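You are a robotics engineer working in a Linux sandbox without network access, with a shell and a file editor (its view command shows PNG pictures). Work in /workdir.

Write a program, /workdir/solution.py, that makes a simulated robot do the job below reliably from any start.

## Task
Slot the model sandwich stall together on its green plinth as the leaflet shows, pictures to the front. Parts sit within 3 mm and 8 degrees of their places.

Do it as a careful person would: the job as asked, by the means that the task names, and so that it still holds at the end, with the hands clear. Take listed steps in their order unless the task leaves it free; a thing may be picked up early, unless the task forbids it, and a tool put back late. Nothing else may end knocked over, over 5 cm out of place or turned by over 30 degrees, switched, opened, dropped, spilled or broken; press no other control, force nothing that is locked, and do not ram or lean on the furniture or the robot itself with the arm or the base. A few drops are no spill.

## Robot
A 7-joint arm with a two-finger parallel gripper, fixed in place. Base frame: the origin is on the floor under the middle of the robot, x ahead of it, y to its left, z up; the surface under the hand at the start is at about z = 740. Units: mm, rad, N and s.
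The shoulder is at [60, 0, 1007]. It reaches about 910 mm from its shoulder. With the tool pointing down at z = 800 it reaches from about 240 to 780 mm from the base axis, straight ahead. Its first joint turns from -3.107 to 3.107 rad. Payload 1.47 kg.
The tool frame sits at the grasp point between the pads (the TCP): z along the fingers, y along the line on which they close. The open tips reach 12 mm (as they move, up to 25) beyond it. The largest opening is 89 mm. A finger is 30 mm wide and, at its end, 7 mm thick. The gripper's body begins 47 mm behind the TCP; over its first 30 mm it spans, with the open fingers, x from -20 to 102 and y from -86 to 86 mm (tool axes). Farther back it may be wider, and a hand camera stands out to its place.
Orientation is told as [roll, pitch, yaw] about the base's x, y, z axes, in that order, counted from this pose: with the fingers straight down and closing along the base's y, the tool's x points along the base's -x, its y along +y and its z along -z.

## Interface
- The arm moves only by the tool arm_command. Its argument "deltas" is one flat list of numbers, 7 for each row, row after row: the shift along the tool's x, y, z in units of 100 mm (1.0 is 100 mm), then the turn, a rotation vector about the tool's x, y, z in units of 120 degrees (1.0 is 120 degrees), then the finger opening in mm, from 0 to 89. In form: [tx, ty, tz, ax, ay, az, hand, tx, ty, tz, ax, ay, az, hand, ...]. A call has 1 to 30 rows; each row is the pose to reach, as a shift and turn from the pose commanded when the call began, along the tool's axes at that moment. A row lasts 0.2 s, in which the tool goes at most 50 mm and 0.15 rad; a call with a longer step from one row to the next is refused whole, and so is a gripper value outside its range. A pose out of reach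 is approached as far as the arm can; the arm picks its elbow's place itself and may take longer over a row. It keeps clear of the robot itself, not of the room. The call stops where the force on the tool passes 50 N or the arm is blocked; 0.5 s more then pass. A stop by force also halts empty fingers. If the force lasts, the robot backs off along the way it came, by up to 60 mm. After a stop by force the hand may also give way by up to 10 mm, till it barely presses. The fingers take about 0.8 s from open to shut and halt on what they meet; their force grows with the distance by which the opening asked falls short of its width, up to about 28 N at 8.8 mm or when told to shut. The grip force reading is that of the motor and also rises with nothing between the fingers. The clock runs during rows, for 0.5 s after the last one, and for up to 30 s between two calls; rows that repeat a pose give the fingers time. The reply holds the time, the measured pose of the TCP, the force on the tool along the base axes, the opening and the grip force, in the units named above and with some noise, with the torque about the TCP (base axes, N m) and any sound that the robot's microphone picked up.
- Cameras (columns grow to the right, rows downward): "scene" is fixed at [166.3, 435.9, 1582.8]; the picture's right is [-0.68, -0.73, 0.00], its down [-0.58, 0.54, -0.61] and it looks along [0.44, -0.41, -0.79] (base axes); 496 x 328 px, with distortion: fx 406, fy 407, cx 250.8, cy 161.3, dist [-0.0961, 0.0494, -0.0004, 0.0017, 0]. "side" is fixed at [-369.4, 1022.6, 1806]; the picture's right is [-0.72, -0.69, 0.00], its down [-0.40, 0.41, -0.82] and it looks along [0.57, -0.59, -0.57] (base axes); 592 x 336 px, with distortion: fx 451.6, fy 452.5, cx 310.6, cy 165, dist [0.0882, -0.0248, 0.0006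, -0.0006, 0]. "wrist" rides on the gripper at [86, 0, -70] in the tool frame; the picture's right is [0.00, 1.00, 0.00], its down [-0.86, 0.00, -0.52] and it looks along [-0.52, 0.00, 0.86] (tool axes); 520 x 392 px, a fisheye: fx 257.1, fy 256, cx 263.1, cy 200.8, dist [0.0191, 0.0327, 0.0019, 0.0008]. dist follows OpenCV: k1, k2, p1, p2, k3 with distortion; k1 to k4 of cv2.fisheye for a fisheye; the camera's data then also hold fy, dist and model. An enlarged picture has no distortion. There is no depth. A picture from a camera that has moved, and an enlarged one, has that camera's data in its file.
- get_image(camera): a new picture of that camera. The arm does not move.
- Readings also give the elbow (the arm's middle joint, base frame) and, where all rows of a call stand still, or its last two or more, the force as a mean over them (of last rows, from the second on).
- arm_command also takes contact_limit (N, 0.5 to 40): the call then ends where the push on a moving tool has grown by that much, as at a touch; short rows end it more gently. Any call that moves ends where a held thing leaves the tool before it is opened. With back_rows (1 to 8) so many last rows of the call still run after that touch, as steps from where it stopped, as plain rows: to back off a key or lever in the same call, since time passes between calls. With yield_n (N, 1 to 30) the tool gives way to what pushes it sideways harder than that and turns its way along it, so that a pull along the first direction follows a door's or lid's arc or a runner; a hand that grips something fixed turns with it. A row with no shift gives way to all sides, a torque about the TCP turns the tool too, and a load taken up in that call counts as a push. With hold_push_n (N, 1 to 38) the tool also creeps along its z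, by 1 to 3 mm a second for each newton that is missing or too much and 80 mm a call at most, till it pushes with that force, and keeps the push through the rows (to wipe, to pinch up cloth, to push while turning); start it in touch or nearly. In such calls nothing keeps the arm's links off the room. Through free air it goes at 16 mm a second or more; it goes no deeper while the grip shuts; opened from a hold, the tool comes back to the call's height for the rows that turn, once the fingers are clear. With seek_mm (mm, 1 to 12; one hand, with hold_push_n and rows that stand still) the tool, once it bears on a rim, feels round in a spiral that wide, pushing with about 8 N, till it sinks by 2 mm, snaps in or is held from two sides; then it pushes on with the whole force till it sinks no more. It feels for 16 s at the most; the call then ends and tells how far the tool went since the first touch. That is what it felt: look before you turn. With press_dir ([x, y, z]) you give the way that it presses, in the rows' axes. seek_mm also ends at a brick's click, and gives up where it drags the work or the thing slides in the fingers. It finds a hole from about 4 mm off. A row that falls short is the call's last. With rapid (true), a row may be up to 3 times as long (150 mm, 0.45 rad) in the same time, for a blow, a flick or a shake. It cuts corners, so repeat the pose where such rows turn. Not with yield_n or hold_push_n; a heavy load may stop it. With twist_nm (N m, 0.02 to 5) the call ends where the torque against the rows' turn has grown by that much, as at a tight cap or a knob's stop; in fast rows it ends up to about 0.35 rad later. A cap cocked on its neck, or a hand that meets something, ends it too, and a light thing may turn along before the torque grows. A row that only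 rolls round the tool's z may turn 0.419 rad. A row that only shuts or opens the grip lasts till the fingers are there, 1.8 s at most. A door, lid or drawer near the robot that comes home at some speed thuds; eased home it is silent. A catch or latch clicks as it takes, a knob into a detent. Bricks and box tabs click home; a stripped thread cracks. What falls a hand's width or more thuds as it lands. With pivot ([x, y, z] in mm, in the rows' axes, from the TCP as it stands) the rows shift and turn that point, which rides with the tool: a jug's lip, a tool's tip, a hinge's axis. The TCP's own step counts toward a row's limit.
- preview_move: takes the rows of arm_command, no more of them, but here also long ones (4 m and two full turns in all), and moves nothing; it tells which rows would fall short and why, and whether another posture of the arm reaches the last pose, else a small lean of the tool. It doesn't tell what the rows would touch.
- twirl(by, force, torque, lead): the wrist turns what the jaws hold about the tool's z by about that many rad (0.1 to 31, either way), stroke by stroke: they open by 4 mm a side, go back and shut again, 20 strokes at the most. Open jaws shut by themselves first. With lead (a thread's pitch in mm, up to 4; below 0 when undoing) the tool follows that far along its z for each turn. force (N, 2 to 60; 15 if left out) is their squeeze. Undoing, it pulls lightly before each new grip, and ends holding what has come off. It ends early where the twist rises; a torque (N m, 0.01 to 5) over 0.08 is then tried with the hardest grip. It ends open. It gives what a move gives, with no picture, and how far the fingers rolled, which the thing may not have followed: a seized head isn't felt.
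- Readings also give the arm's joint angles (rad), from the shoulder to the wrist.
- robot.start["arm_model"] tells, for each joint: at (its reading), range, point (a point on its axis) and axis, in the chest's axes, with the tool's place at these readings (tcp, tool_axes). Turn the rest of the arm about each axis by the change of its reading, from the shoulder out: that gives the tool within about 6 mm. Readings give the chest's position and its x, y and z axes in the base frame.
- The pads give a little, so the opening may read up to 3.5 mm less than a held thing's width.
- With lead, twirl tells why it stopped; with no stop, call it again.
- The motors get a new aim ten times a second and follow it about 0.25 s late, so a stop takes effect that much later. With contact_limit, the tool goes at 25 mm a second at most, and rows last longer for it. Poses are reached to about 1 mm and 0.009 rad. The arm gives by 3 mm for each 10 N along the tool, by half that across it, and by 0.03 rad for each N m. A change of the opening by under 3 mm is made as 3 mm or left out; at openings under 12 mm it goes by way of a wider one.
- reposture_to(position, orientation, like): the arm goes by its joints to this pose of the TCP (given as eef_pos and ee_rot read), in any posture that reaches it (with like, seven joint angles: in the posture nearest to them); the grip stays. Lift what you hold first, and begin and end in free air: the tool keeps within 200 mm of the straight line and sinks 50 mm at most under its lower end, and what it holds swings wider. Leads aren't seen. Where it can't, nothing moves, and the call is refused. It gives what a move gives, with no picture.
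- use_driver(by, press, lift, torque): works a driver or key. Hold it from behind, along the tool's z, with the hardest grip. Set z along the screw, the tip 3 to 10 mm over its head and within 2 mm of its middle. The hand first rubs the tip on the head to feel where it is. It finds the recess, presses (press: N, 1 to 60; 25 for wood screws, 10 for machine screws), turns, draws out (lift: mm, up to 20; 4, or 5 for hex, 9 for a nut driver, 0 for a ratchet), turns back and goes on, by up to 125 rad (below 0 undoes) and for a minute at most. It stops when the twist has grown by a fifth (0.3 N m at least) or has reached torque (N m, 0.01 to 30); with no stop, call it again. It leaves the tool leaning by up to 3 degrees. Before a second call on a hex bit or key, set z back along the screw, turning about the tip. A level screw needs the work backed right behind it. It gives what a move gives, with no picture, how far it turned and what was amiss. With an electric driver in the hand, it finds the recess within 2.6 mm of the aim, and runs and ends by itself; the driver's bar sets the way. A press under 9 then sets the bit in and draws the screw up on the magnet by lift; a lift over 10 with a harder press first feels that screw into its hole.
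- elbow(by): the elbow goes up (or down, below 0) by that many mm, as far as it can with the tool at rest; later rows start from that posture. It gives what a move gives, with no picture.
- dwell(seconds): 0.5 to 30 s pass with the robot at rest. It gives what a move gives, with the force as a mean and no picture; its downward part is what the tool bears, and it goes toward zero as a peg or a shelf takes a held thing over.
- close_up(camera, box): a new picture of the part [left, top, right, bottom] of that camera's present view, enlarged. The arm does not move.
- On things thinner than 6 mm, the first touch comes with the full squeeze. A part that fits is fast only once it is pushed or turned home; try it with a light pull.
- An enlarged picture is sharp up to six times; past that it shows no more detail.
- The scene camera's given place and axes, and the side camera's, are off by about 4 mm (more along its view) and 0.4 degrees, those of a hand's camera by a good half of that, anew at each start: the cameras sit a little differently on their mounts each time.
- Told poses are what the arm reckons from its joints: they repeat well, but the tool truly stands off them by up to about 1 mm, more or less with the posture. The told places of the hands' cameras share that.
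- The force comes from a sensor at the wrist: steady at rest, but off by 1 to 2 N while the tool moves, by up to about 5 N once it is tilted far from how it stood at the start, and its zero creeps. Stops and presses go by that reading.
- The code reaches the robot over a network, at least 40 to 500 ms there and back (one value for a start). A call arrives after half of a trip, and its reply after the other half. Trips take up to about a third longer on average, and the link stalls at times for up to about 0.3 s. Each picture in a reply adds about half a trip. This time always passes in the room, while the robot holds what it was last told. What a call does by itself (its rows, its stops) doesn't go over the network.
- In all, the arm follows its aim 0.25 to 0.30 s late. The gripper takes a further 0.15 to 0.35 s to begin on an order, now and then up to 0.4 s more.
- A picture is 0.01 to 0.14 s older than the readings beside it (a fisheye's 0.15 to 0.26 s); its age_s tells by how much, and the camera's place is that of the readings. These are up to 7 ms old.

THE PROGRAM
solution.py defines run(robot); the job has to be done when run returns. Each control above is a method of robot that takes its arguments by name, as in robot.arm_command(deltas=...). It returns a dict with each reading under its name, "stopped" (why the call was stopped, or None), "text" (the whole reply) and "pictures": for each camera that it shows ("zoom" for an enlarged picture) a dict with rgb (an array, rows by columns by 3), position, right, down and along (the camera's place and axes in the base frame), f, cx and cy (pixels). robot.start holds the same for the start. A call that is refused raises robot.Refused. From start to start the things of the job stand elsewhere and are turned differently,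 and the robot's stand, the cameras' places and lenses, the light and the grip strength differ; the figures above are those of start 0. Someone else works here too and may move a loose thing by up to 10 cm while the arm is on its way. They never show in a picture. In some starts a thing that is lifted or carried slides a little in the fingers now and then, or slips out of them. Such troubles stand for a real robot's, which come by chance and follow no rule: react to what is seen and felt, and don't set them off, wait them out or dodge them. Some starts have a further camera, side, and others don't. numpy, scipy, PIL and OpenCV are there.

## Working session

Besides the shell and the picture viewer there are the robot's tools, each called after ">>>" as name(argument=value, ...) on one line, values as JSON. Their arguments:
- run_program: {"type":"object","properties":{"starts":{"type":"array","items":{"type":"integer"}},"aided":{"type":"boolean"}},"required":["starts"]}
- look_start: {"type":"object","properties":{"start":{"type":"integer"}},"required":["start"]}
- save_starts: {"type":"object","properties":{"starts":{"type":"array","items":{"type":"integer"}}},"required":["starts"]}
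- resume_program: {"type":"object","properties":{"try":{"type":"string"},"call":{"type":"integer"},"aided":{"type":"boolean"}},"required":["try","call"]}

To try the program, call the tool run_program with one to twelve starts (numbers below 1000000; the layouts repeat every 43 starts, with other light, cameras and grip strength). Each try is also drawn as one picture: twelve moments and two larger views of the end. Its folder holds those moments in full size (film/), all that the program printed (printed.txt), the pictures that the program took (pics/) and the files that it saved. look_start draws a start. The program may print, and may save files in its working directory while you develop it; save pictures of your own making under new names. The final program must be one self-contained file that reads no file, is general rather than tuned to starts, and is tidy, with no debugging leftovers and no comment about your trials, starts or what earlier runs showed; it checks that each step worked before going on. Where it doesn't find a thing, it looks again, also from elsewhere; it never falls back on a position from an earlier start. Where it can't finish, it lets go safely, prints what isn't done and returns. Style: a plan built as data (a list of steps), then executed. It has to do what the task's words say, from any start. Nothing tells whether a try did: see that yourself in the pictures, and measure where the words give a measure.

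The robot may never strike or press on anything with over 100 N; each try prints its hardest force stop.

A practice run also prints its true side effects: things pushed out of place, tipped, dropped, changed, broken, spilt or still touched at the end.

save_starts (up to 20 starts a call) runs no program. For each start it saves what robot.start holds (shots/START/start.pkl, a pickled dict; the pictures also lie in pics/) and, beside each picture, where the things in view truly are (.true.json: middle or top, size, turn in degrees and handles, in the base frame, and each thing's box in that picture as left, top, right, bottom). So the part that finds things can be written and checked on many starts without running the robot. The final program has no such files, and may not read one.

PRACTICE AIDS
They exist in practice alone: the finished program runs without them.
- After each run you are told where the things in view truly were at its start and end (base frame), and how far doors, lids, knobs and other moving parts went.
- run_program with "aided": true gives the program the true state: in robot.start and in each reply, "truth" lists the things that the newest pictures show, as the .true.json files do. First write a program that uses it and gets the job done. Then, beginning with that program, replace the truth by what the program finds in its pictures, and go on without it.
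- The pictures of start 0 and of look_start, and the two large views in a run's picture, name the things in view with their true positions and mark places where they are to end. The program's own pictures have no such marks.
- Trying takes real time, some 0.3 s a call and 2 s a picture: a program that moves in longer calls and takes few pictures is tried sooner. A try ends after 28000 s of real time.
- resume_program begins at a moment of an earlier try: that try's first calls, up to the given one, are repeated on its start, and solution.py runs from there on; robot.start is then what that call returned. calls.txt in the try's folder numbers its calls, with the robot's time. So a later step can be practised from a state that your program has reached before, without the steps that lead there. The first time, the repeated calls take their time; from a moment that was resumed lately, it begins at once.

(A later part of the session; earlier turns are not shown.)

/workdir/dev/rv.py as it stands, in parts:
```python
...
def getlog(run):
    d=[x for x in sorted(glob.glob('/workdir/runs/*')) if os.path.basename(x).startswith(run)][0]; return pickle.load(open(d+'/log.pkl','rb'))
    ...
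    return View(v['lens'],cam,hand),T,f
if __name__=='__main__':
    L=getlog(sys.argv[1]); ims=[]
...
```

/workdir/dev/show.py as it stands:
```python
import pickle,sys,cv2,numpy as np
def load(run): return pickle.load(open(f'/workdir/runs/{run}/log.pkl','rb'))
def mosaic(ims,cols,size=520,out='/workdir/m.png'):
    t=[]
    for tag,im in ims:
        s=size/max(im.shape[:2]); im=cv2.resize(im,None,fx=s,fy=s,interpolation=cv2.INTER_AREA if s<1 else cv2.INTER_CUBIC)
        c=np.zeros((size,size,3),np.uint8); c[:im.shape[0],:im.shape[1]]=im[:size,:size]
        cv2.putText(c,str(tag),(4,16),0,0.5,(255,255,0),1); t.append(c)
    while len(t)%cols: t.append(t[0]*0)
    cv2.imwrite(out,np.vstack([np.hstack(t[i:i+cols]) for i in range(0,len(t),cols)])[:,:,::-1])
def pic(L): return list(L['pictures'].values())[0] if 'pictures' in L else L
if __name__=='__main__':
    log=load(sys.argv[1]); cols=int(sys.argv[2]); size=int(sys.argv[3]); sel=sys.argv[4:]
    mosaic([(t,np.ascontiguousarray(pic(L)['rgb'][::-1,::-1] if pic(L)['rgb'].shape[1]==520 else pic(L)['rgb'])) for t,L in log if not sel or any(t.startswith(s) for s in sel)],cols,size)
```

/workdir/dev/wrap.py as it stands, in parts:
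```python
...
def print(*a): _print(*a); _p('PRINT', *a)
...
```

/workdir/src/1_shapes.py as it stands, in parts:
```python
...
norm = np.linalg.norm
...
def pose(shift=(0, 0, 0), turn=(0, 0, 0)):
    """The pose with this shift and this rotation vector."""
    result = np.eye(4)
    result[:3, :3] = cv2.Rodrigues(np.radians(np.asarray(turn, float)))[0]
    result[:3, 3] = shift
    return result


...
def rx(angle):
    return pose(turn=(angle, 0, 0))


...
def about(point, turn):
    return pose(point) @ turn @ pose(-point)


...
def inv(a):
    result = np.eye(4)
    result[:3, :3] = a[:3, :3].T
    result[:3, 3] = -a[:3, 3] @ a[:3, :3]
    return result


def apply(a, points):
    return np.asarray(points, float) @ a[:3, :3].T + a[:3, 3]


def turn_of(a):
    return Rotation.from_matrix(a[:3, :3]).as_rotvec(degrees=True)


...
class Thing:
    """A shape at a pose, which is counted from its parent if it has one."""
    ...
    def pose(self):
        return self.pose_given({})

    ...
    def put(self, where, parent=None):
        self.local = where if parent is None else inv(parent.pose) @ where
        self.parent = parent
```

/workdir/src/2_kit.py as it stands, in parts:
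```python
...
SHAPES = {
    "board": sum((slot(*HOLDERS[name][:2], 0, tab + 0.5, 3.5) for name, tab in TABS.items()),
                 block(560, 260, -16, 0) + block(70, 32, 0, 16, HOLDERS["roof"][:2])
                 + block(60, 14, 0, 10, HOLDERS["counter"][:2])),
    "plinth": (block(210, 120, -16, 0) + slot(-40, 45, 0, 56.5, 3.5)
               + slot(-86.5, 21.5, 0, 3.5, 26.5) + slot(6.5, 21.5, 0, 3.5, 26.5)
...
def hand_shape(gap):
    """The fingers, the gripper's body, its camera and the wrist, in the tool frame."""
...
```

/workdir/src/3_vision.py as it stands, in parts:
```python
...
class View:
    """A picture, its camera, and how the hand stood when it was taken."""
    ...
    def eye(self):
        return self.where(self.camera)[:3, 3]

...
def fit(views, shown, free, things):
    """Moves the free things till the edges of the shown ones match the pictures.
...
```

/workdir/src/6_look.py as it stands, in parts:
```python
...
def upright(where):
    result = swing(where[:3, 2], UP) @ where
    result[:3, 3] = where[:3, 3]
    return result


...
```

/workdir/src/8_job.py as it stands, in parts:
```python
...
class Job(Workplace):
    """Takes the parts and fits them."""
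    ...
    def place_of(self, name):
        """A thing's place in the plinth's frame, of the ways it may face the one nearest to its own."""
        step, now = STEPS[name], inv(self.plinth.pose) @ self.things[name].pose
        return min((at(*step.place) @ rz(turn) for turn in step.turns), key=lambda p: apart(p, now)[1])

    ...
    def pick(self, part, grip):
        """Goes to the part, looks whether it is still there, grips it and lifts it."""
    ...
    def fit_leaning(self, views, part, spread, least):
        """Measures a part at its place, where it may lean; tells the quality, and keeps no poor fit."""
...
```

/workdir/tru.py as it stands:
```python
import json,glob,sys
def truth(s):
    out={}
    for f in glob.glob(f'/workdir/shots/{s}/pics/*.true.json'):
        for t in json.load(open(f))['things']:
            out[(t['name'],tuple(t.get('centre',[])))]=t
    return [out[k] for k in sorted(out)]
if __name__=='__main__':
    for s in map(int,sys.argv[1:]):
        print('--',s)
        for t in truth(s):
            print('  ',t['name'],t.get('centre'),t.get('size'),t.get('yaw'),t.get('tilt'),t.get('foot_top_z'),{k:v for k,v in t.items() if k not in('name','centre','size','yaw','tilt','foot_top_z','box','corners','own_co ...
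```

>>> resume_program(try="049_start230", call=150, aided=true)

```text
start 230: the program ran to its end; ended at 428 s after 12 calls; force stops 0; side effects: none; picture: runs/050_start230/film.png
truly, at the start (base frame, mm): stall back wall middle [685.0, 315.0, 788.0], turned -90.0 degrees; stall side wall middle [600.0, 355.0, 791.0], turned -90.0 degrees; stall side wall middle [685.0, -125.0, 791.0], turned -90.0 degrees; dotted stall panel middle [600.0, -85.0, 770.0], turned -90.0 degrees; model chalkboard middle [515.0, -30.0, 771.0], turned -90.0 degrees; dark tree half middle [685.0, -50.0, 787.0], turned -90.0 degrees; stall counter middle [680.0, 40.0, 769.0], turned -90.0 degrees; striped stall roof middle [679.0, 167.0, 774.0], turned -90.0 degrees; stall sign middle [515.0, 315.0, 767.0], turned -90.0 degrees; pale tree half middle [600.0, 275.0, 780.0], turned -90.0 degrees; model table middle [515.0, -80.0, 764.0], turned -90.0 degrees; model parasol middle [484.0, -228.0, 772.0], turned -96.0 degrees; stall plinth middle [550.0, 115.0, 764.0], turned -90.0 degrees; stall parts board middle [595.0, 115.0, 756.0], turned -90.0 degrees; stall leaflet middle [869.0, 133.0, 873.0], turned -90.0 degrees; blue napkin middle [594.0, -357.0, 764.0], its own corners [[649.0, -301.0, 779.0], [585.0, -311.0, 753.0], [542.0, -460.0, 773.0], [672.0, -385.0, 754.0]], 25% lying open
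truly, at the end (base frame, mm): stall back wall middle [611.0, 161.0, 804.0], turned -88.0 degrees; stall side wall middle [584.0, 206.0, 807.0], turned -178.0 degrees; stall side wall middle [587.0, 113.0, 807.0], turned 2.0 degrees; dotted stall panel middle [624.0, -78.0, 792.0], turned 8.0 degrees; model chalkboard middle [537.0, -28.0, 771.0], turned -88.0 degrees; dark tree half middle [710.0, -41.0, 787.0], turned -88.0 degrees; stall counter middle [699.0, 49.0, 769.0], turned -88.0 degrees; striped stall roof middle [693.0, 176.0, 774.0], turned -88.0 degrees; stall sign middle [522.0, 317.0, 767.0], turned -88.0 degrees; pale tree half middle [609.0, 280.0, 780.0], turned -88.0 degrees; model table middle [539.0, -78.0, 764.0], turned -88.0 degrees; model parasol middle [484.0, -228.0, 772.0], turned -96.0 degrees; stall plinth middle [566.0, 118.0, 764.0], turned -88.0 degrees; stall parts board middle [611.0, 120.0, 756.0], turned -88.0 degrees; blue napkin middle [594.0, -357.0, 764.0], its own corners [[649.0, -301.0, 779.0], [585.0, -311.0, 753.0], [542.0, -460.0, 773.0], [672.0, -385.0, 754.0]], 25% lying open; stall leaflet middle [869.0, 133.0, 873.0], turned -90.0 degrees
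[('dotted stall', [600.0, -83.0, 792.0], 178.0), ('stall plinth', [550.0, 115.0, 764.0], -90.0), ('stall parts ', [595.0, 115.0, 756.0], -90.0)]
part [600.81 -74.16 795.89] [[-0.0, -1.0, 0.0, 600.79], [0.21, -0.0, -0.98, -60.47], [0.98, 0.0, 0.21, 792.98], [0.0, 0.0, 0.0, 1.0]]
19 [600.81 -64.04 918.37]
[np.float64(14.1), np.float64(1.7), np.float64(-2.6), np.float64(-3.2), np.float64(-2.9), np.float64(3.1), np.float64(8.8), np.float64(13.6), np.float64(15.9), np.float64(15.6), np.float64(14.2), np.float64(11.6), np.float64(9.2), np.float64(5.2), np.float64(2.7), np.float64(11.2), np.float64(23.0), np.float64(36.7), 40.0]
0 [590. -40. 842.] None
[('dotted stall', [609.0, -83.0, 792.0], 3.0), ('stall plinth', [554.0, 115.0, 764.0], -89.0), ('stall parts ', [599.0, 115.0, 756.0], -89.0)]
4 [616. -26. 840.] None
[('dotted stall', [625.0, -78.0, 792.0], 2.0), ('stall plinth', [566.0, 118.0, 764.0], -88.0), ('stall parts ', [611.0, 120.0, 756.0], -88.0)]
8 [622. -31. 852.] None
[('dotted stall', [624.0, -78.0, 792.0], 8.0), ('stall plinth', [566.0, 118.0, 764.0], -88.0), ('stall parts ', [611.0, 120.0, 756.0], -88.0)]
12 [616. -44. 880.] None
[('dotted stall', [624.0, -78.0, 792.0], 8.0), ('stall plinth', [566.0, 118.0, 764.0], -88.0), ('stall parts ', [611.0, 120.0, 756.0], -88.0)]
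16 [601. -64. 918.] None
[('dotted stall', [624.0, -78.0, 792.0], 8.0), ('stall plinth', [566.0, 118.0, 764.0], -88.0), ('stall parts ', [611.0, 120.0, 756.0], -88.0)]
calls 12 time 427.2 pics 5 cpu 3
```

```bash
cd /workdir; sed -n 1,260p src/3_vision.py
```

```text
# ---------------------------------------------------------------- vision

def told_pose(picture):
    return frame(picture["position"], picture["right"], picture["down"], picture["along"])


def pixels(lens, points):
    """Where points, given in a camera's frame, show in its picture."""
    x, y, z = np.moveaxis(points, -1, 0)
    if lens.get("model") == "fisheye":
        r = np.hypot(x, y) + 1e-9
        w = np.arctan2(r, z)
        scale = w * np.polyval([*lens["dist"][::-1], 1], w * w) / r
    else:
        scale = 1 / np.maximum(z, 1.0)
        if lens.get("model") == "radial":
            k1, k2 = lens["dist"][:2]
            scale = scale * np.polyval([k2, k1, 1], np.minimum((x * x + y * y) * scale**2, 1))
    return np.stack([lens["f"] * scale * x + lens["cx"],
                     lens.get("fy", lens["f"]) * scale * y + lens["cy"]], -1)


class View:
    """A picture, its camera, and how the hand stood when it was taken."""

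    def __init__(self, picture, camera, hand):
        self.lens, self.camera = picture, camera
        self.hand, self.hand_shape, self.known = hand, hand.shape, {hand: hand.pose}
        self.rgb = np.ascontiguousarray(picture["rgb"], np.float32)
        self.size, self.alike = np.array(self.rgb.shape[1::-1]), None
        grain = self.rgb - cv2.GaussianBlur(self.rgb, (0, 0), 1.5)
        self.faint = 0.35 + 0.4 * np.median(abs(grain))

    def where(self, thing):
        return thing.pose_given(self.known)

    def shape_of(self, thing):
        return self.hand_shape if thing is self.hand else thing.shape

    @property
    def eye(self):
        return self.where(self.camera)[:3, 3]

    def project(self, points):
        return pixels(self.lens, apply(inv(self.where(self.camera)), points))

    def inside(self, spots, border):
        return ((spots > border) & (spots < self.size - 1 - border)).all(-1)

    def entry(self, thing, points, grow=0.0):
        back = inv(self.where(thing))
        return self.shape_of(thing).entry(apply(back, self.eye), apply(back, points), grow)

    def hidden(self, points, owner, things):
        """Which of a thing's points lie behind itself, or behind or next to another thing."""
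        return np.any([self.entry(thing, points, -0.15 if thing is owner else 1.3) < 1
                       for thing in things], axis=0)

    def logs(self):
        return np.log(cv2.GaussianBlur(self.rgb, (0, 0), 1.2) + 4)

    def sample(self, image, points):
        """The values of an image of this view's size where the points show."""
        spots = np.clip(np.rint(self.project(points)).astype(int), 0, self.size - 1)
        return image[spots[..., 1], spots[..., 0]]

    def marks(self, thing, things, most):
        """The visible marks of a thing: their points, directions and dark sides."""
        where = self.where(thing)
        marks = self.shape_of(thing).marks(apply(inv(where), self.eye))
        points = apply(where, marks[:, :3])
        ways, darks = marks[:, 3:6] @ where[:3, :3].T, marks[:, 6:9] @ where[:3, :3].T
        spots = self.project(points)
        stride = norm(self.project(points + ways) - spots, axis=1)
        keep = self.inside(spots, 4) & (stride * marks[:, 9] > 3.5)
        keep[keep] = ~self.hidden(points[keep], thing, things)
        weight = keep * stride * np.clip(15 / marks[:, 9], 1, 1 if thing.shape.profile else 4)
        count = np.floor(np.cumsum(weight) / max(5.0, weight.sum() / most))
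        keep &= np.diff(count, prepend=0) > 0
        return points[keep], ways[keep], darks[keep]

    def edges_across(self, points, ways, darks, span):
        """For each mark, the picture's edges within span pixels across it.

        Returns their offsets and strengths, and how the mark's own offset grows as it moves.
        """
        spots = self.project(points)
        tangent = unit(self.project(points + 0.1 * ways) - spots)
        normal = tangent[:, ::-1] * (1, -1)
        growth = np.stack([((self.project(points + 0.1 * axis) - spots) * normal).sum(1) / 0.1
                           for axis in np.eye(3)], 1)
        steps = np.arange(-span - 3, span + 3.1, 0.5)
        probes = (spots[:, None, None] + steps[:, None] * normal[:, None, None]
                  + np.arange(-2, 3)[:, None, None] * 1.2 * tangent[:, None, None])
        flat = probes.reshape(len(spots), -1, 2).astype(np.float32)
        colours = cv2.remap(self.rgb, flat, None, cv2.INTER_LINEAR, None, cv2.BORDER_REPLICATE)
        profile = colours.reshape(*probes.shape[:3], 3).mean(1)
        slope = 2 * gaussian_filter1d(profile, 2.2, axis=1, order=1, mode="nearest")
        grey = slope.mean(2)
        steep = np.sqrt(grey**2 + 4 * slope.var(2))
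        wrong_way = grey * (growth * darks).sum(1)[:, None] > 0
        left, mid, right = steep[:, :-2], steep[:, 1:-1], steep[:, 2:]
        peak = (mid > left) & (mid >= right) & ~wrong_way[:, 1:-1] & (mid > self.faint)
        offsets = steps[1:-1] + 0.25 * (right - left) / np.maximum(2 * mid - left - right, 1e-6)
        strengths = peak * mid**2 / (mid**2 + (3 * self.faint)**2) * (1 + 0.1 * np.log1p(mid))
        best = np.argsort(-strengths, axis=1)[:, :max(3, int(span / 3))]
        return (np.take_along_axis(offsets, best, 1), np.take_along_axis(strengths, best, 1),
                growth)


def pivot_of(thing):
    return np.zeros(3) if thing.shape is None else thing.shape.centre


def gather(views, shown, free, things, span):
    """The edges near all visible marks, and how the marks move with the free things."""
    found = []
    for view, thing in itertools.product(views, shown):
        points, ways, darks = view.marks(thing, things, 400 // len(views) ** 0.5)
        if not len(points):
            continue
        growth = view.edges_across(points, ways, darks, 1)[2]
        columns = []
        for mover, spread in free.items():
            where = view.where(mover)
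            sign = int(thing.rides_on(mover)) - int(view.camera.rides_on(mover))
            lever = np.radians(np.cross(points - apply(where, pivot_of(mover)), growth))
            columns.append(sign * np.c_[growth @ where[:3, :3], lever @ where[:3, :3]] * spread)
        found.append((view, points, ways, darks, np.hstack(columns)))
    if not found:
        return None
    motion = np.vstack([f[4] for f in found])
    span = span or int(np.clip(2.7 * np.percentile(norm(motion, axis=1), 90), 6, 110))
    edges = [view.edges_across(points, ways, darks, span) for view, points, ways, darks, _ in found]
    return np.vstack([e[0] for e in edges]), np.vstack([e[1] for e in edges]), motion, span


def matches(offsets, strengths, shifts, blur):
    """For marks shifted so, the weight of the best edge for each, and that edge's offset."""
    weights = strengths / (1 + ((offsets - shifts[..., None]) / blur) ** 2) ** 2
    best = weights.argmax(-1)
    return weights.max(-1), offsets[np.arange(len(offsets)), best]


def quality_of(offsets, strengths, shifts):
    """How well marks shifted so lie on edges, from 0 to 1."""
    weights = matches(offsets, strengths, shifts, 1.8)[0]
    return float(np.mean(weights > 0.3) + np.mean(np.minimum(weights, 1))) / 2


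def climb(offsets, strengths, motion, guesses, moved, blurs):
    """Improves each guess, a move in units of the spreads; returns the best of them."""
    worth = min(1.0, 60 / len(motion))
    for blur in blurs:
        weights, goals = matches(offsets, strengths, guesses @ motion.T, blur)
        pull = (weights * 4 * worth / (blur**2 + 5))[..., None] * motion
        stiffness = pull.transpose(0, 2, 1) @ motion + np.eye(len(moved))
        guesses = np.linalg.solve(stiffness, ((goals[:, None] @ pull)[:, 0] - moved)[..., None])[..., 0]
    weights = matches(offsets, strengths, guesses @ motion.T, 2.0)[0]
    return guesses[np.argmax(worth * weights.sum(1) - 0.5 * ((guesses + moved) ** 2).sum(1))]


def likely_moves(offsets, strengths, motion, span):
    """The most promising of many random moves, and the blur that they are good to."""
    blur = max(2.0, span / 12)
    shifts = np.arange(-span, span + 1.0)
    table = matches(offsets, strengths, np.repeat(shifts[:, None], len(motion), 1), 1.5 * blur)[0]
    table[[0, -1]] = 0
    random = np.random.default_rng(0)
    guesses = random.normal(size=(4000, motion.shape[1])) * random.uniform(0.2, 1.3, (4000, 1))
    for scatter in (0.25, 0.1, 0.0):
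        rows = np.clip(np.rint(guesses @ motion.T) + span, 0, 2 * span).astype(int)
        score = (table[rows, np.arange(len(motion))].sum(1) * min(1.0, 60 / len(motion))
                 - 0.5 * (guesses**2).sum(1))
        best = guesses[np.argsort(-score)[:40]]
        if not scatter:
            return np.vstack([best[:20], np.zeros(motion.shape[1])]), blur
        guesses = np.repeat(best, 50, 0)
        guesses[1::2] += scatter * random.normal(size=guesses[1::2].shape)
        guesses = np.unique(guesses, axis=0)


def fit(views, shown, free, things):
    """Moves the free things till the edges of the shown ones match the pictures.

    free tells for each thing how far it may be off, along and about its own axes.
    Returns how well the visible marks then lie on edges, from 0 to 1.
    """
    moved = np.zeros(6 * len(free))
    for span in (None, 7, 4, 4):
        gathered = gather(views, shown, free, things, span)
        if gathered is None or len(gathered[0]) < 12:
            return 0.0
        offsets, strengths, motion, reach = gathered
        if span is None:
            guesses, blur = likely_moves(offsets, strengths, motion, reach)
            blurs = np.geomspace(1.5 * blur, 1.5, 8)
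        else:
            guesses, blurs = np.zeros((1, len(moved))), np.geomspace(span / 2.5, 1.0, 5)
        step = climb(offsets, strengths, motion, guesses, moved, blurs)
        moved += step
        for (thing, spread), part in zip(free.items(), step.reshape(-1, 6)):
            pivot, change = pivot_of(thing), part * spread
            thing.local = thing.local @ pose(pivot + change[:3], change[3:]) @ pose(-pivot)
    return quality_of(offsets, strengths, motion @ step) * min(1.0, len(offsets) / 30)


def edge_maps(view, slack):
    """For eight directions, how well an edge runs so within slack pixels of each place."""
    smooth = cv2.GaussianBlur(view.rgb, (0, 0), 0.9)
    dx, dy = (cv2.Sobel(smooth, cv2.CV_32F, *order) / 8 for order in ((1, 0), (0, 1)))
    tensor = ((dx + 1j * dy) ** 2).mean(2)
    strength = abs(tensor) / (abs(tensor) + (3 * view.faint) ** 2)
    maps = [strength * np.exp(3 * (np.cos(np.angle(-tensor) - k * np.pi / 4) - 1)) for k in range(8)]
    maps = [cv2.GaussianBlur(maximum_filter(m, 2 * slack + 1), (0, 0), 0.7 * slack) for m in maps]
    return np.array(maps) - 0.6 * cv2.GaussianBlur(np.mean(maps, 0), (0, 0), 3 * slack)


def tints(view):
    """The logarithms of red and of blue over green."""
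    return view.logs[..., ::2] - view.logs[..., 1:2]


def standing_out(view, size):
    """How much each pixel differs from what is round it, from 0 to 1."""
    ground = cv2.medianBlur(view.rgb.astype(np.uint8), min(255, int(2.2 * size) | 1))
    change = view.logs - np.log(ground + 4.0)
    change -= np.clip(change.mean(2, keepdims=True), -0.3, 0)
    return 1 - np.exp(-(change**2).sum(2) / 0.2**2)


def changes(view, things, earlier):
    """How much each pixel differs from what earlier views show of the same spot of the same thing.

    It is 0 to 1, or below 0 where none of them shows that spot.
    """
    lens, (rows, columns) = view.lens, np.mgrid[1:view.size[1]:3, 1:view.size[0]:3]
    rays = np.stack([columns - lens["cx"], rows - lens["cy"], np.full(rows.shape, lens["f"])], -1)
    ends = apply(view.where(view.camera), 900 * unit(rays.reshape(-1, 3)))
    shares = np.array([view.entry(thing, ends) for thing in things])
    points, owners = view.eye + (ends - view.eye) * shares.min(0)[:, None], shares.argmin(0)
    colours, least = view.logs[rows, columns].reshape(-1, 3), np.full(len(points), np.inf)
    for old in earlier:
        moves = np.array([old.where(thing) @ inv(view.where(thing)) for thing in things])[owners]
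        there = (moves[:, :3, :3] @ points[..., None])[..., 0] + moves[:, :3, 3]
        seen = old.inside(old.project(there), 1)
        seen[seen] = ~old.hidden(there[seen] + 4 * unit(old.eye - there[seen]), None, old.known)
        if seen.sum() > 500:
            change = colours[seen] - old.sample(old.logs, there[seen])
            change -= np.median(change, 0)
            shade = change.mean(1, keepdims=True)
            change += np.clip(0.2 * shade, -0.05, 0.1) - shade
            least[seen] = np.minimum(least[seen], norm(change, axis=1))
    result = np.where(np.isinf(least), -1, 1 - np.exp(-(least / 0.09) ** 2))
    sizes = np.array([thing.shape.radius for thing in things])[owners]
    result[sizes < 100] = 0.15 + 0.4 * np.maximum(result[sizes < 100], 0)
    result[(sizes > 1000) & (points[:, 2] > BENCH + 6)] = 0
```

```bash
cd /workdir; cat src/2_kit.py; grep -n "<< inspect\|<< straighten\|<< seat\|PRINT\|<< fetch\|>> check\|<< find" runs/049_start233/trace.txt | cut -c1-260
```

```text
# ---------------------------------------------------------------- the kit and the hand
# Seen from the front, a part's x goes right, its y back and its z up. Its origin is the
# middle of the face that it stands on; that of the plinth and the board is on top.

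CROWN = [(7.5, 27), (16.5, 29.3), (22, 34.7), (24, 42), (22, 50), (14, 64), (8, 70)]
TRUNK = [(11, 0), (7.5, 27)]
SIDE_WALL = plate(foot_tab(26), [(21, 0), (21, 74)], top_tab(16, 74))

# The parts board has a holder for each part; that of a plate is a slot for its tab.
HOLDERS = {
    "plinth": (0, -45, 16), "back wall": (-200, 90, 0), "left wall": (-240, 5, 0),
    "right wall": (240, 90, 0), "dotted panel": (200, 5, 0), "counter": (75, 85, 10),
    "roof": (-52, 85, 16), "sign": (-200, -80, 0), "dark tree": (165, 90, 0),
    "pale tree": (-160, 5, -12), "table": (195, -80, 0), "parasol": (253, -80, -12),
    "chalkboard": (145, -80, 0),
}
TABS = {"back wall": 56, "dotted panel": 42, "sign": 30, "left wall": 26, "right wall": 26,
        "pale tree": 22, "chalkboard": 18, "dark tree": 13}

SHAPES = {
    "board": sum((slot(*HOLDERS[name][:2], 0, tab + 0.5, 3.5) for name, tab in TABS.items()),
                 block(560, 260, -16, 0) + block(70, 32, 0, 16, HOLDERS["roof"][:2])
                 + block(60, 14, 0, 10, HOLDERS["counter"][:2])),
    "plinth": (block(210, 120, -16, 0) + slot(-40, 45, 0, 56.5, 3.5)
               + slot(-86.5, 21.5, 0, 3.5, 26.5) + slot(6.5, 21.5, 0, 3.5, 26.5)
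               + slot(-40, -2, 0, 42.5, 3.5) + slot(66, 28, 0, 13.5, 3.5)
               + slot(58, -31, 0, 8.5, 8.5) + slot(-78, -42, 0, 18.5, 3.5)),
    "back wall": plate(foot_tab(56), [(48, 0), (48, 74)]),
    "left wall": SIDE_WALL,
    "right wall": SIDE_WALL,
    "dotted panel": plate(foot_tab(42), [(48, 0), (48, 32)], top_tab(36, 32)),
    "counter": sum((slot(0, 0, z, 36.5, 3.5, False) for z in (0, 6)),
                   block(86, 24, 0, 6, sharp=False)),
    "roof": sum((slot(*spot, 4.2, 17.2, False) for spot in corners((-46.5, 46.5), (4,), (0, 3))),
                block(116, 56, 0, 3) + block(50, 13, 3, 13.5) + slot(0, 0, 13.5, 30.5, 3.5)
                + Shape([corners((-58, 58), (-29.5, -28), (-9, 3))],
                        [edge((-58, -29.5, 3), (58, -29.5, 3))])),
    "sign": plate(foot_tab(30),
                  [(27, 0), (29.8, 1.2), (31, 4), (31, 28), (29.8, 30.8), (27, 32)]),
    "dark tree": plate(foot_tab(13), TRUNK, CROWN + [(3.4, 71.2), (1.75, 68.5), (1.75, 36)]),
    "pale tree": plate([(1.75, 36), (1.75, 0)] + TRUNK, CROWN + [(0, 72)]),
    "table": (turned([(2.5, -10), (4, -8.3), (4, 0)], [(11, 0), (11, 3), (7, 6)],
                     [(7, 6), (7, 19)], [(17, 19), (16.8, 26.7)])
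              + Shape(edges=loop(circle(3.5, 27, 12)))),
    "parasol": turned([(0.5, 0), (2, 3.5), (2, 52)], [(23, 52), (23, 60), (2, 71)],
                      [(2, 71), (3, 73), (0.7, 77)]),
    "chalkboard": plate(foot_tab(18), [(14, 0), (14, 40)]),
}

# The things of one plain colour, as the logarithms of red and of blue over green.
TINTS = {"plinth": (-0.13, -0.5), "counter": (0.35, -0.5), "table": (0.05, -0.1),
         "parasol": (0.6, -1.4)}

# The plates that have a picture on one face only.
PLAIN_BACKED = ("back wall", "dotted panel", "sign", "chalkboard")

# How loose things come to rest on a level floor, as (tilt about x, after a turn about y).
RESTS = {name: [(90, 0)] for name in TABS} | {
    "plinth": [(0, 0)], "counter": [(0, 0), (90, 0)], "roof": [(-9, 0), (180, 0)],
    "table": [(76, 0), (180, 0)], "parasol": [(51, 0), (67, 0), (144, 0)]}

# How a part may be let go on the bench for a new grip, and the rest into which it then tips.
FLAT = {(side * tilt, spin): (side * 90, spin)
        for tilt, spin in [(90, 0), (50, 0), (50, 90), (50, 180), (50, 270)] for side in (1, -1)}
STOPOVERS = dict.fromkeys(TABS, FLAT) | {
    "counter": dict.fromkeys([(0, 0), (40, 0), (-40, 0), (180, 0), (140, 0), (-140, 0), (0, 50), (0, -50)],
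                             (0, 0)),
    "roof": dict.fromkeys([(-9, 0), (0, 72), (0, -72), (50, 0), (-50, 0)], (-9, 0)) | {(180, 0): (180, 0)},
    "table": {(0, -100): (0, -76)}, "parasol": {(0, -67): (0, -67)}}

# Where the pads may take a flat part by its edges: (x, z, angle from x to their line, width).
SIDE_EDGES = [(0, 62, 0, 42), (0, 37, 0, 42), (0, 12, 0, 42), (17.5, 37, 90, 74)]
TREE_EDGES = [(0, 41, 0, 48), (0, 12, 0, 19)]
EDGE_HOLDS = {
    "back wall": [(40, 37, 90, 74), (0, -4, 0, 56), (47, 37, 90, 74)],
    "left wall": SIDE_EDGES, "right wall": SIDE_EDGES,
    "dotted panel": [(38, 16, 90, 32), (0, 14, 90, 48)],
    "counter": [(0, 0, 90, 24), (28, 0, 90, 24)],
    "roof": [(42, 0, 90, 57.5), (0, 0, 90, 57.5)],
    "sign": [(0, 24, 0, 62), (0, 10, 0, 62), (22, 16, 90, 32), (0, 11, 90, 42)],
    "dark tree": TREE_EDGES, "pale tree": TREE_EDGES,
    "chalkboard": [(0, 34, 0, 28), (0, 8, 0, 28), (0, 15, 90, 50)],
}

# For the flat parts that end level: the frame of their middle plane, and their thickness.
SLABS = {"counter": (at(0, 0, 3) @ rx(90), 6), "roof": (at(0, -0.75, 1.5) @ rx(90), 3)}

BENCH = 740.0


def surroundings(behind):
    """The bench, the leaflet that stands that far behind the board's middle, and the wall to its right."""
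    return Shape([
        corners((-1500, 1500), (-1500, 1500), (-100, -16)),
        np.vstack([corners((-320, 320), (behind, 500), (-16,)),
                   corners((-320, 320), (behind + 130, 500), (262,))]),
        corners((620, 700), (-1500, 1500), (-16, 900)),
    ])


def tip_of(gap):
    """How far the fingertips reach beyond the TCP."""
    return np.interp(gap, (24, 36, 48, 62, 76, 89), (25, 24.7, 23.4, 20.9, 17.2, 12.4))


def prism(half_width, side, *outline):
    """The corners of a link of the gripper, from its (y, z) outline."""
    return [(x, side * y, z) for x in (-half_width, half_width) for y, z in outline]


@functools.lru_cache(maxsize=None)
def hand_shape(gap):
    """The fingers, the gripper's body, its camera and the wrist, in the tool frame."""
    tip, inner = tip_of(gap), gap / 2
    outer, back, joint = inner + 6.5, inner + 13.3, (inner + 30.5, tip - 56.5)
    out, high = (np.interp(gap, (3, 36, 60, 89), sizes)
                 for sizes in ((55, 69, 78, 87), (-37.5, -45.5, -52, -62)))
    solids = []
    for side in (-1, 1):
        solids += [
            prism(15.5, side, (inner, tip - 40), (inner, tip - 2), (outer, tip - 2), (outer, tip - 40))
            + prism(13.5, side, (inner, tip), (outer, tip)),
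            prism(8, side, (outer, tip - 42), (outer, tip - 9), (back, tip - 9), (back, tip - 42)),
            prism(14, side, (inner + 1, tip - 42), (inner + 17, tip - 44), (inner + 19, -50), (5, -50)),
            prism(8.5, side, (back + 1, tip - 41), joint, (back, tip - 60)),
            prism(6.5, side, joint, (out, high), (out, high - 6), (45, high - 22)),
        ]
    solids += [
        np.vstack([corners((-22, 29), (-53, 53), (-47,)), corners((-37, 37), (-53, 53), (-155,))]),
        corners((-57, -25), (-16, 16), (-80, -122)),
        prism(13, 1, (77, -76), (97, -65), (110, -88), (90, -100)) @ np.eye(3)[[1, 0, 2]],
        prism(6, 1, (90, -85), (90, -100), (30, -115), (30, -130)) @ np.eye(3)[[1, 0, 2]],
        np.vstack([circle(42, -155, 8), circle(55, -290, 8)]),
    ]
    return Shape(solids)
14:[4 11] << find (array([548.92, 162.89, 762.51]), 0, []) cpu 4.6
65:[31 72] << find (array([ 495.41, -110.56,  764.78]), 51, [(array([ 588., -283.]), 58)]) cpu 7.2
75:[37 94] PRINT Trouble: the back wall has slipped out.
99:[46 126] << find (array([684.96, 365.6 , 787.97]), 0, [(array([ 588., -283.]), 58)]) cpu 3.6
109:[52 144] << fetch (array([ 1.,  0., 77.,  0.,  5.,  0.]), 3, np.False_) cpu 1.0
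136:[63 168] << seat (True, ('plinth',), (-40, 45, 0), array([0., 0., 0.])) cpu 1.8
137:[63 168] >> check back wall
152:[71 186] << fetch (array([-0.,  0., 80.,  0., -0.,  0.]), 3, np.False_) cpu 2.4
174:[80 217] << seat (True, ('plinth',), (-86.5, 21.5, 0), array([0., 0., 0.])) cpu 7.7
175:[80 217] >> check left wall
190:[88 238] << fetch (array([-0.,  0., 80.,  0., -0.,  0.]), 3, np.False_) cpu 2.3
232:[105 280] << seat (True, ('plinth',), (6.5, 21.5, 0), array([0., 0., 0.])) cpu 7.0
233:[105 280] >> check right wall
248:[113 300] << fetch (array([-0.,  0., 45.,  0., -0.,  0.]), 3, np.False_) cpu 2.4
270:[122 328] << seat (True, ('plinth',), (-40, -2, 0), array([0., 0., 0.])) cpu 6.5
271:[122 328] >> check dotted panel
286:[130 347] << fetch (array([-0.,  0., 22.,  0., -0.,  0.]), 24, np.False_) cpu 2.1
318:[142 378] << seat (True, ('dotted panel',), (-40, -2, 32), array([0., 0., 0.])) cpu 3.3
319:[142 378] >> check counter
333:[151 398] << fetch (array([-0.,  0., 31.,  0., -0.,  0.]), 13, np.False_) cpu 2.4
353:[154 403] << seat (False, ('left wall', 'right wall'), (-40, 17.5, 74), array([0., 0., 0.])) cpu 2.1
372:[157 409] << seat (False, ('left wall', 'right wall'), (-40, 17.5, 74), array([0., 0., 0.])) cpu 1.7
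391:[160 416] << seat (False, ('left wall', 'right wall'), (-40, 17.5, 74), array([0., 0., 0.])) cpu 1.6
410:[163 422] << seat (False, ('left wall', 'right wall'), (-40, 17.5, 74), array([0., 0., 0.])) cpu 1.6
447:[175 448] << find (array([359.54, 165.57, 746.43]), 9, [(array([ 588., -283.]), 58)]) cpu 7.0
457:[181 471] << fetch (array([-0.,  0., 30.,  0., -0.,  0.]), 13, np.False_) cpu 0.8
538:[209 522] << seat (True, ('left wall', 'right wall'), (-40, 17.5, 74), array([0., 0., 0.])) cpu 4.5
539:[209 522] >> check roof
556:[218 541] << fetch (array([-0.,  0., 37.,  0., -0.,  0.]), 3, np.False_) cpu 1.2
580:[225 558] << seat (True, ('roof',), (-40, 17.5, 87.5), array([0., 0., 0.])) cpu 1.8
581:[225 558] >> check sign
600:[234 583] << fetch (array([  0.,  -0.,  61.,   0.,  -0., 180.]), 3, np.False_) cpu 1.6
627:[245 606] << seat (True, ('plinth',), (66, 28, 0), array([0., 0., 0.])) cpu 1.9
628:[245 606] >> check dark tree
643:[253 626] << fetch (array([ 21.,  -0.,  67.,   0.,  -0., 180.]), 3, np.False_) cpu 3.3
670:[263 659] << seat (True, ('dark tree',), (66, 28, 0), array([0., 0., 0.])) cpu 3.1
671:[263 659] >> check pale tree
686:[271 679] << fetch (array([  0.,  -0.,  37.,   0.,  -0., 180.]), 34, np.False_) cpu 1.7
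706:[279 703] << seat (True, ('plinth',), (58, -31, 0), array([0., 0., 0.])) cpu 2.3
707:[279 703] >> check table
721:[288 727] << fetch (array([  8.,  -0.,  66.,  62.,   0., 169.]), 46, np.False_) cpu 3.1
743:[296 750] << seat (True, ('table',), (58, -31, 7), array([0., 0., 0.])) cpu 2.4
744:[296 750] >> check parasol
759:[306 781] << fetch (array([-4.,  0., 56.,  0., -0.,  0.]), 3, np.False_) cpu 3.1
780:[314 803] << seat (True, ('plinth',), (-78, -42, 0), array([0., 0., 0.])) cpu 2.8
781:[314 803] >> check chalkboard
839:[320 815] << inspect back wall [ 0.4  0.4 -0. ] 2.1; left wall [0.  0.6 0.2] 0.2; right wall [0.4 0.3 0.1] 0.1; dotted panel [0.  0.2 0.3] 0.1; counter [-0.   0.   0.3] 0.1; roof [ 0.9 -0.2  0.1] 0.2; sign [ 1.1 -0.1 -0. ] 0.1; dark tree [0.4 0.2 0.3] 0.1;
842:[321 826] PRINT The stall is complete.
843:[321 826] PRINT calls 321 time 826.0 pics 97 cpu 124
```

```bash
cd /workdir/dev; export OMP_NUM_THREADS=1 OPENBLAS_NUM_THREADS=1; cat lib.py | head -30; ls /workdir/runs | awk -F_ '{print $1}' | uniq -c | tail -22 | tr '\n' ' '; du -sh /workdir/runs; df -h /workdir | tail -1; python3 - <<'EOF'
from rv import *
L=getlog('045_start138')
v=L['views'][-1]; T=v['truth']; T=T['things'] if isinstance(T,dict) else T
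for t in T[:4]: print({k:x for k,x in t.items() if k!='box'})
print([ (s['what'],s['call']) for s in L['snaps']][-5:])
EOF
```

```text
import sys,glob,pickle,time
sys.path.insert(0,'/workdir/dev'); sys.path.insert(0,'/workdir')
for _f in sorted(glob.glob('/workdir/src/[0-9]*.py')): exec(compile(open(_f).read(),_f,'exec'))
from show import load,pic,mosaic
from tru import truth
np.set_printoptions(precision=2,suppress=True,linewidth=170)
def overlay(view,shown,things,scale=1):
    im=cv2.resize(view.rgb.astype(np.uint8),None,fx=scale,fy=scale,interpolation=cv2.INTER_CUBIC)
    for t in shown:
        p,w,d=view.marks(t,things,400)
        if not len(p): continue
        o,s,g=view.edges_across(p,w,d,4); wt=matches(o,s,np.zeros(len(p)),2.0)[0]
        for u,k in zip(view.project(p),wt):
            cv2.circle(im,tuple(np.rint(((u+.5)*scale-.5)*16).astype(int)),18,(0,255,255) if k>.3 else (255,0,255),-1,cv2.LINE_AA,4)
    return im
def six(T): return np.r_[T[:3,3],turn_of(T)]
      8 029       1 030       1 031       1 032      12 033       1 034       1 035       1 036       1 037       1 038       1 039      12 040       1 041       1 042       1 043      12 044      12 045       1 046       1 047       1 048      12 049       1 050 9.5G	/workdir/runs
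/dev/vda        252G   12G   70G  15% /
{'name': 'stall back wall', 'centre': [648.0, 106.0, 804.0], 'size': [96.0, 3.0, 84.0], 'yaw': -89.0, 'tilt': 0, 'foot_top_z': [762.0, 846.0]}
{'name': 'stall side wall', 'centre': [624.0, 152.0, 807.0], 'size': [42.0, 3.0, 90.0], 'yaw': -179.0, 'tilt': 0, 'foot_top_z': [762.0, 852.0]}
{'name': 'stall side wall', 'centre': [626.0, 59.0, 807.0], 'size': [42.0, 3.0, 90.0], 'yaw': 1.0, 'tilt': 0, 'foot_top_z': [762.0, 852.0]}
{'name': 'dotted stall panel', 'centre': [601.0, 105.0, 786.0], 'size': [96.0, 3.0, 48.0], 'yaw': -89.0, 'tilt': 0, 'foot_top_z': [762.0, 810.0]}
[('deliver', 509), ('fetch', 518), ('deliver', 527), ('inspect', 536), ('withdraw', 540)]
```

```bash
cd /workdir/dev; export OMP_NUM_THREADS=1 OPENBLAS_NUM_THREADS=1; cat > mkinsp.py <<'EOF'
# dataset of inspect views with truth
from rv import *
out=[]
for d in sorted(glob.glob('/workdir/runs/0[34]*')):
    r=os.path.basename(d)
    if r[:3] not in ('033','040','044','045','049') or not os.path.exists(d+'/log.pkl'): continue
    try: L=pickle.load(open(d+'/log.pkl','rb'))
    except Exception as e: print(r,e); continue
    seen=set()
    for f in L['fits']:
        if f['shown']==['plinth'] and len(f['views'])==2 and tuple(f['views']) not in seen and f['q']>0.6 and all(L['views'][i]['camera']=='wrist' for i in f['views']) and any(s['what']=='inspect' and 0<=f['call']-s['call']<60 for s in L['snaps']):
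            seen.add(tuple(f['views']))
            s=[s for s in L['snaps'] if s['call']<=f['call']][-1]
            if s['what']!='inspect': continue
            fitted=[n for n,(loc,par) in s['things'].items() if par=='plinth' and n not in s['lost']]
            out.append(dict(run=r,call=f['call'],views=[L['views'][i] for i in f['views']],post=f['post'],fitted=fitted))
print(len(out)); pickle.dump(out,open('/tmp/insp.pkl','wb'))
for c in out:
    T=c['views'][-1]['truth']
    if not T: continue
    T=T['things'] if isinstance(T,dict) else T
    l=[(t['name'],t['tilt']) for t in T if t.get('tilt') and 0<t['tilt']<12 and t['centre'][2]>783]
    if l: print(c['run'],c['call'],l)
EOF
time python3 mkinsp.py
```

```text
25
040_start46 97 [('stall side wall', 3)]
040_start54 148 [('stall back wall', 1), ('stall side wall', 4)]
040_start83 233 [('stall side wall', 3)]
044_start136 318 [('stall side wall', 4)]
044_start151 107 [('stall side wall', 3)]
044_start151 119 [('stall side wall', 4)]
044_start157 218 [('stall side wall', 4)]
044_start157 229 [('stall side wall', 2)]
044_start165 290 [('dark tree half', 3)]
044_start166 303 [('stall back wall', 4)]
044_start167 159 [('stall side wall', 3)]
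044_start171 97 [('stall back wall', 4)]
044_start171 296 [('stall back wall', 4), ('stall side wall', 4)]
044_start171 304 [('stall back wall', 3), ('stall side wall', 4)]
044_start171 312 [('stall back wall', 4), ('stall side wall', 4)]
045_start158 318 [('striped stall roof', 4), ('stall sign', 4)]
045_start158 330 [('stall side wall', 3), ('stall side wall', 4)]
045_start167 156 [('stall side wall', 4)]
045_start171 285 [('stall side wall', 4)]
045_start172 255 [('stall back wall', 4)]
045_start173 207 [('stall back wall', 4), ('stall side wall', 4)]
045_start173 218 [('stall back wall', 4), ('stall side wall', 3)]
real	0m16.332s
user	0m6.504s
sys	0m4.208s
```

```bash
cd /workdir/dev; export OMP_NUM_THREADS=1 OPENBLAS_NUM_THREADS=1; sed -i "s/if s\['call'\]<=f\['call'\]\]\[-1\]/if s['call']<f['call']][-1]/" mkinsp.py; time python3 mkinsp.py | head -1; cat > leanv.py <<'EOF'
from rv import *
D=pickle.load(open('/tmp/insp.pkl','rb'))
NAMES={'back wall':'back wall','left wall':'side wall','right wall':'side wall','dotted panel':'panel','sign':'sign','chalkboard':'chalkboard','dark tree':'dark tree'}
def setup(c):
    job=Job.__new__(Job); P=c['post'][-1]
    job.things={n:Thing(n,s) for n,s in SHAPES.items()}; T=job.things; job.plinth=T['plinth']; job.board=T['board']; job.lost=set()
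    for n in P:
        if n in SHAPES and n not in c['fitted']: T[n].put(P[n])
    for n in c['fitted']: T[n].put(P[n],job.plinth)
    job.hand=Thing('hand',None,np.eye(4)); job.wrist=Thing('wrist',None,inv(c['views'][-1]['hand'])@P['wrist'],job.hand); views=[]
    for d in c['views']:
        job.hand.local=d['hand']; job.hand.shape=hand_shape(round(d['gap'])); views.append(View(d['lens'],job.wrist,job.hand))
    return job,views
def true_of(c,job,part):
    T=c['views'][-1]['truth']
    if not T: return None
    T=T['things'] if isinstance(T,dict) else T
    ts=[t for t in T if NAMES[part.name] in t['name'] and 'centre' in t]
    if not ts: return None
    t=min(ts,key=lambda t:norm(t['centre']-part.centre))
    if norm(t['centre']-part.centre)>8: return None
    off=apply(inv(job.plinth.pose@job.place_of(part.name)),np.array(t['centre']))-part.shape.centre
    return t['tilt']*-np.sign(off[1]),off[1]
def lean_of(job,part):
    rel=inv(job.plinth.pose@job.place_of(part.name))@part.pose
    return turn_of(rel)[0],(apply(rel,part.shape.centre)-part.shape.centre)[1]
if __name__=='__main__':
    import builtins
    piv0=pivot_of
    res=[]
    for c in D[int(sys.argv[1])::2]:
        job,views=setup(c)
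        for n in c['fitted']:
            if n not in NAMES: continue
            part=job.things[n]; tr=true_of(c,job,part); before=part.local
            if n in('sign','chalkboard','dark tree','dotted panel') and not(tr and tr[0]) and c['call']%3: continue
            fit.__globals__['pivot_of']=piv0
            q0=job.fit_leaning(views,part,(0.8,0.8,0.3,1,0.5,0.7),0.6); old=(q0,*lean_of(job,part))
            fit.__globals__['pivot_of']=lambda t:np.array([0,0,-5.0])
            tab=[]
            for lean in (-4.5,-3,-1.5,0,1.5,3,4.5):
                part.local=(job.place_of(n) if n!='sign' else upright(before))@about(np.array([0,0,-5.0]),rx(lean))
                q=job.fit(views,[part],{part:(0.4,0.3,0.3,0.5,0.3,0.5)}); tab.append((q,*lean_of(job,part)))
            part.local=before
            res.append((c['run'],c['call'],n,tr,old,tab))
    pickle.dump(res,open(f'/tmp/lean{sys.argv[1]}.pkl','wb'))
EOF
time (python3 leanv.py 0 & python3 leanv.py 1; wait)
```

```text
285
real	0m12.671s
user	0m7.118s
sys	0m2.576s

real	8m22.844s
user	15m53.850s
sys	0m2.898s
```

```bash
cd /workdir/dev; cat > leana.py <<'EOF'
import pickle,numpy as np
R=pickle.load(open('/tmp/lean0.pkl','rb'))+pickle.load(open('/tmp/lean1.pkl','rb'))
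print(len(R),'with truth',sum(r[3] is not None for r in R))
W=('back wall','left wall','right wall')
def stats(name,pick):
    for grp in (('back wall',),('left wall','right wall'),('dotted panel','sign','chalkboard','dark tree')):
        rs=[r for r in R if r[3] is not None and r[2] in grp]; e=[pick(r) for r in rs]
        pos=[(r,x) for r,x in zip(rs,e) if abs(r[3][0])>=3]; neg=[(r,x) for r,x in zip(rs,e) if abs(r[3][0])<=1]
        print(f"{name:12s} {grp[0]:12s} miss {sum(not(x[0]>.6 and abs(x[1])>1.9) for r,x in pos)}/{len(pos)} false {sum(x[0]>.6 and abs(x[1])>1.9 for r,x in neg)}/{len(neg)} rms {np.sqrt(np.mean([(x[1]-r[3][0])**2 for r,x in zip(rs,e)])):.2f}", end=' | ')
    print()
stats('old',lambda r:r[4])
for pen in (0,0.005,0.01,0.02,0.03):
    for sel,nm in ((range(7),'7'),((0,3,6),'3'),((1,3,5),'3b'),((0,1,3,5,6),'5')):
        stats(f'{nm} {pen}',lambda r:max((r[5][k] for k in sel),key=lambda x:x[0]*(1-pen*abs(x[1]))))
for r in R:
    if r[0]=='049_start233' and r[2] in W: print(r[:4],np.round(r[4],2),np.round(r[5],2).tolist())
EOF
python3 leana.py | sed 's/ \+/ /g'
```

```text
937 with truth 866
old back wall miss 2/22 false 23/245 rms 0.83 | old left wall miss 0/18 false 5/452 rms 0.42 | old dotted panel miss 1/2 false 1/123 rms 0.49 | 
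7 0 back wall miss 1/22 false 23/245 rms 1.00 | 7 0 left wall miss 0/18 false 1/452 rms 0.37 | 7 0 dotted panel miss 1/2 false 0/123 rms 2.67 | 
3 0 back wall miss 1/22 false 28/245 rms 1.47 | 3 0 left wall miss 1/18 false 0/452 rms 0.38 | 3 0 dotted panel miss 1/2 false 0/123 rms 2.75 | 
3b 0 back wall miss 1/22 false 27/245 rms 0.93 | 3b 0 left wall miss 0/18 false 2/452 rms 0.29 | 3b 0 dotted panel miss 1/2 false 0/123 rms 1.89 | 
5 0 back wall miss 1/22 false 29/245 rms 1.18 | 5 0 left wall miss 0/18 false 2/452 rms 0.32 | 5 0 dotted panel miss 1/2 false 0/123 rms 2.66 | 
7 0.005 back wall miss 2/22 false 23/245 rms 0.98 | 7 0.005 left wall miss 0/18 false 1/452 rms 0.36 | 7 0.005 dotted panel miss 1/2 false 0/123 rms 2.65 | 
3 0.005 back wall miss 1/22 false 26/245 rms 1.40 | 3 0.005 left wall miss 1/18 false 0/452 rms 0.38 | 3 0.005 dotted panel miss 1/2 false 0/123 rms 2.75 | 
3b 0.005 back wall miss 1/22 false 26/245 rms 0.91 | 3b 0.005 left wall miss 0/18 false 2/452 rms 0.29 | 3b 0.005 dotted panel miss 1/2 false 0/123 rms 1.87 | 
5 0.005 back wall miss 1/22 false 28/245 rms 1.13 | 5 0.005 left wall miss 0/18 false 2/452 rms 0.32 | 5 0.005 dotted panel miss 1/2 false 0/123 rms 2.64 | 
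7 0.01 back wall miss 2/22 false 22/245 rms 0.92 | 7 0.01 left wall miss 0/18 false 1/452 rms 0.35 | 7 0.01 dotted panel miss 1/2 false 0/123 rms 2.65 | 
3 0.01 back wall miss 1/22 false 22/245 rms 1.30 | 3 0.01 left wall miss 1/18 false 0/452 rms 0.38 | 3 0.01 dotted panel miss 1/2 false 0/123 rms 2.75 | 
3b 0.01 back wall miss 1/22 false 25/245 rms 0.90 | 3b 0.01 left wall miss 0/18 false 2/452 rms 0.29 | 3b 0.01 dotted panel miss 1/2 false 0/123 rms 1.86 | 
5 0.01 back wall miss 1/22 false 26/245 rms 1.01 | 5 0.01 left wall miss 0/18 false 2/452 rms 0.32 | 5 0.01 dotted panel miss 1/2 false 0/123 rms 2.64 | 
7 0.02 back wall miss 2/22 false 16/245 rms 0.80 | 7 0.02 left wall miss 0/18 false 1/452 rms 0.34 | 7 0.02 dotted panel miss 1/2 false 0/123 rms 2.62 | 
3 0.02 back wall miss 1/22 false 18/245 rms 1.19 | 3 0.02 left wall miss 1/18 false 0/452 rms 0.37 | 3 0.02 dotted panel miss 1/2 false 0/123 rms 2.75 | 
3b 0.02 back wall miss 1/22 false 20/245 rms 0.82 | 3b 0.02 left wall miss 0/18 false 2/452 rms 0.29 | 3b 0.02 dotted panel miss 1/2 false 0/123 rms 1.86 | 
5 0.02 back wall miss 1/22 false 20/245 rms 0.84 | 5 0.02 left wall miss 0/18 false 2/452 rms 0.32 | 5 0.02 dotted panel miss 1/2 false 0/123 rms 2.62 | 
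7 0.03 back wall miss 2/22 false 14/245 rms 0.74 | 7 0.03 left wall miss 0/18 false 1/452 rms 0.33 | 7 0.03 dotted panel miss 1/2 false 0/123 rms 2.62 | 
3 0.03 back wall miss 1/22 false 13/245 rms 1.05 | 3 0.03 left wall miss 1/18 false 0/452 rms 0.37 | 3 0.03 dotted panel miss 1/2 false 0/123 rms 2.75 | 
3b 0.03 back wall miss 1/22 false 20/245 rms 0.81 | 3b 0.03 left wall miss 0/18 false 2/452 rms 0.29 | 3b 0.03 dotted panel miss 1/2 false 0/123 rms 1.86 | 
5 0.03 back wall miss 1/22 false 20/245 rms 0.84 | 5 0.03 left wall miss 0/18 false 2/452 rms 0.32 | 5 0.03 dotted panel miss 1/2 false 0/123 rms 2.62 | 
('049_start233', 320, 'back wall', None) [ 0.82 -2.06 0.44] [[0.8, -3.81, 2.23], [0.79, -3.57, 2.35], [0.82, -1.47, 0.9], [0.59, 0.11, -0.21], [0.51, 1.41, -0.94], [0.45, 2.95, -1.89], [0.0, 4.5, -2.9]]
('049_start233', 320, 'left wall', None) [ 0.86 -0.14 0. ] [[0.38, -4.1, 2.76], [0.74, -2.31, 1.44], [0.75, -2.08, 1.59], [0.87, -0.06, 0.06], [0.87, 0.18, 0.19], [0.45, 2.2, -1.34], [0.45, 5.92, -4.48]]
('049_start233', 320, 'right wall', None) [ 0.79 -0.1 -0.43] [[0.35, -3.36, 2.07], [0.55, -2.03, 1.18], [0.78, -0.03, -0.32], [0.8, 0.21, -0.18], [0.79, 0.44, -0.04], [0.58, 2.35, -1.49], [0.56, 2.63, -1.39]]
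```

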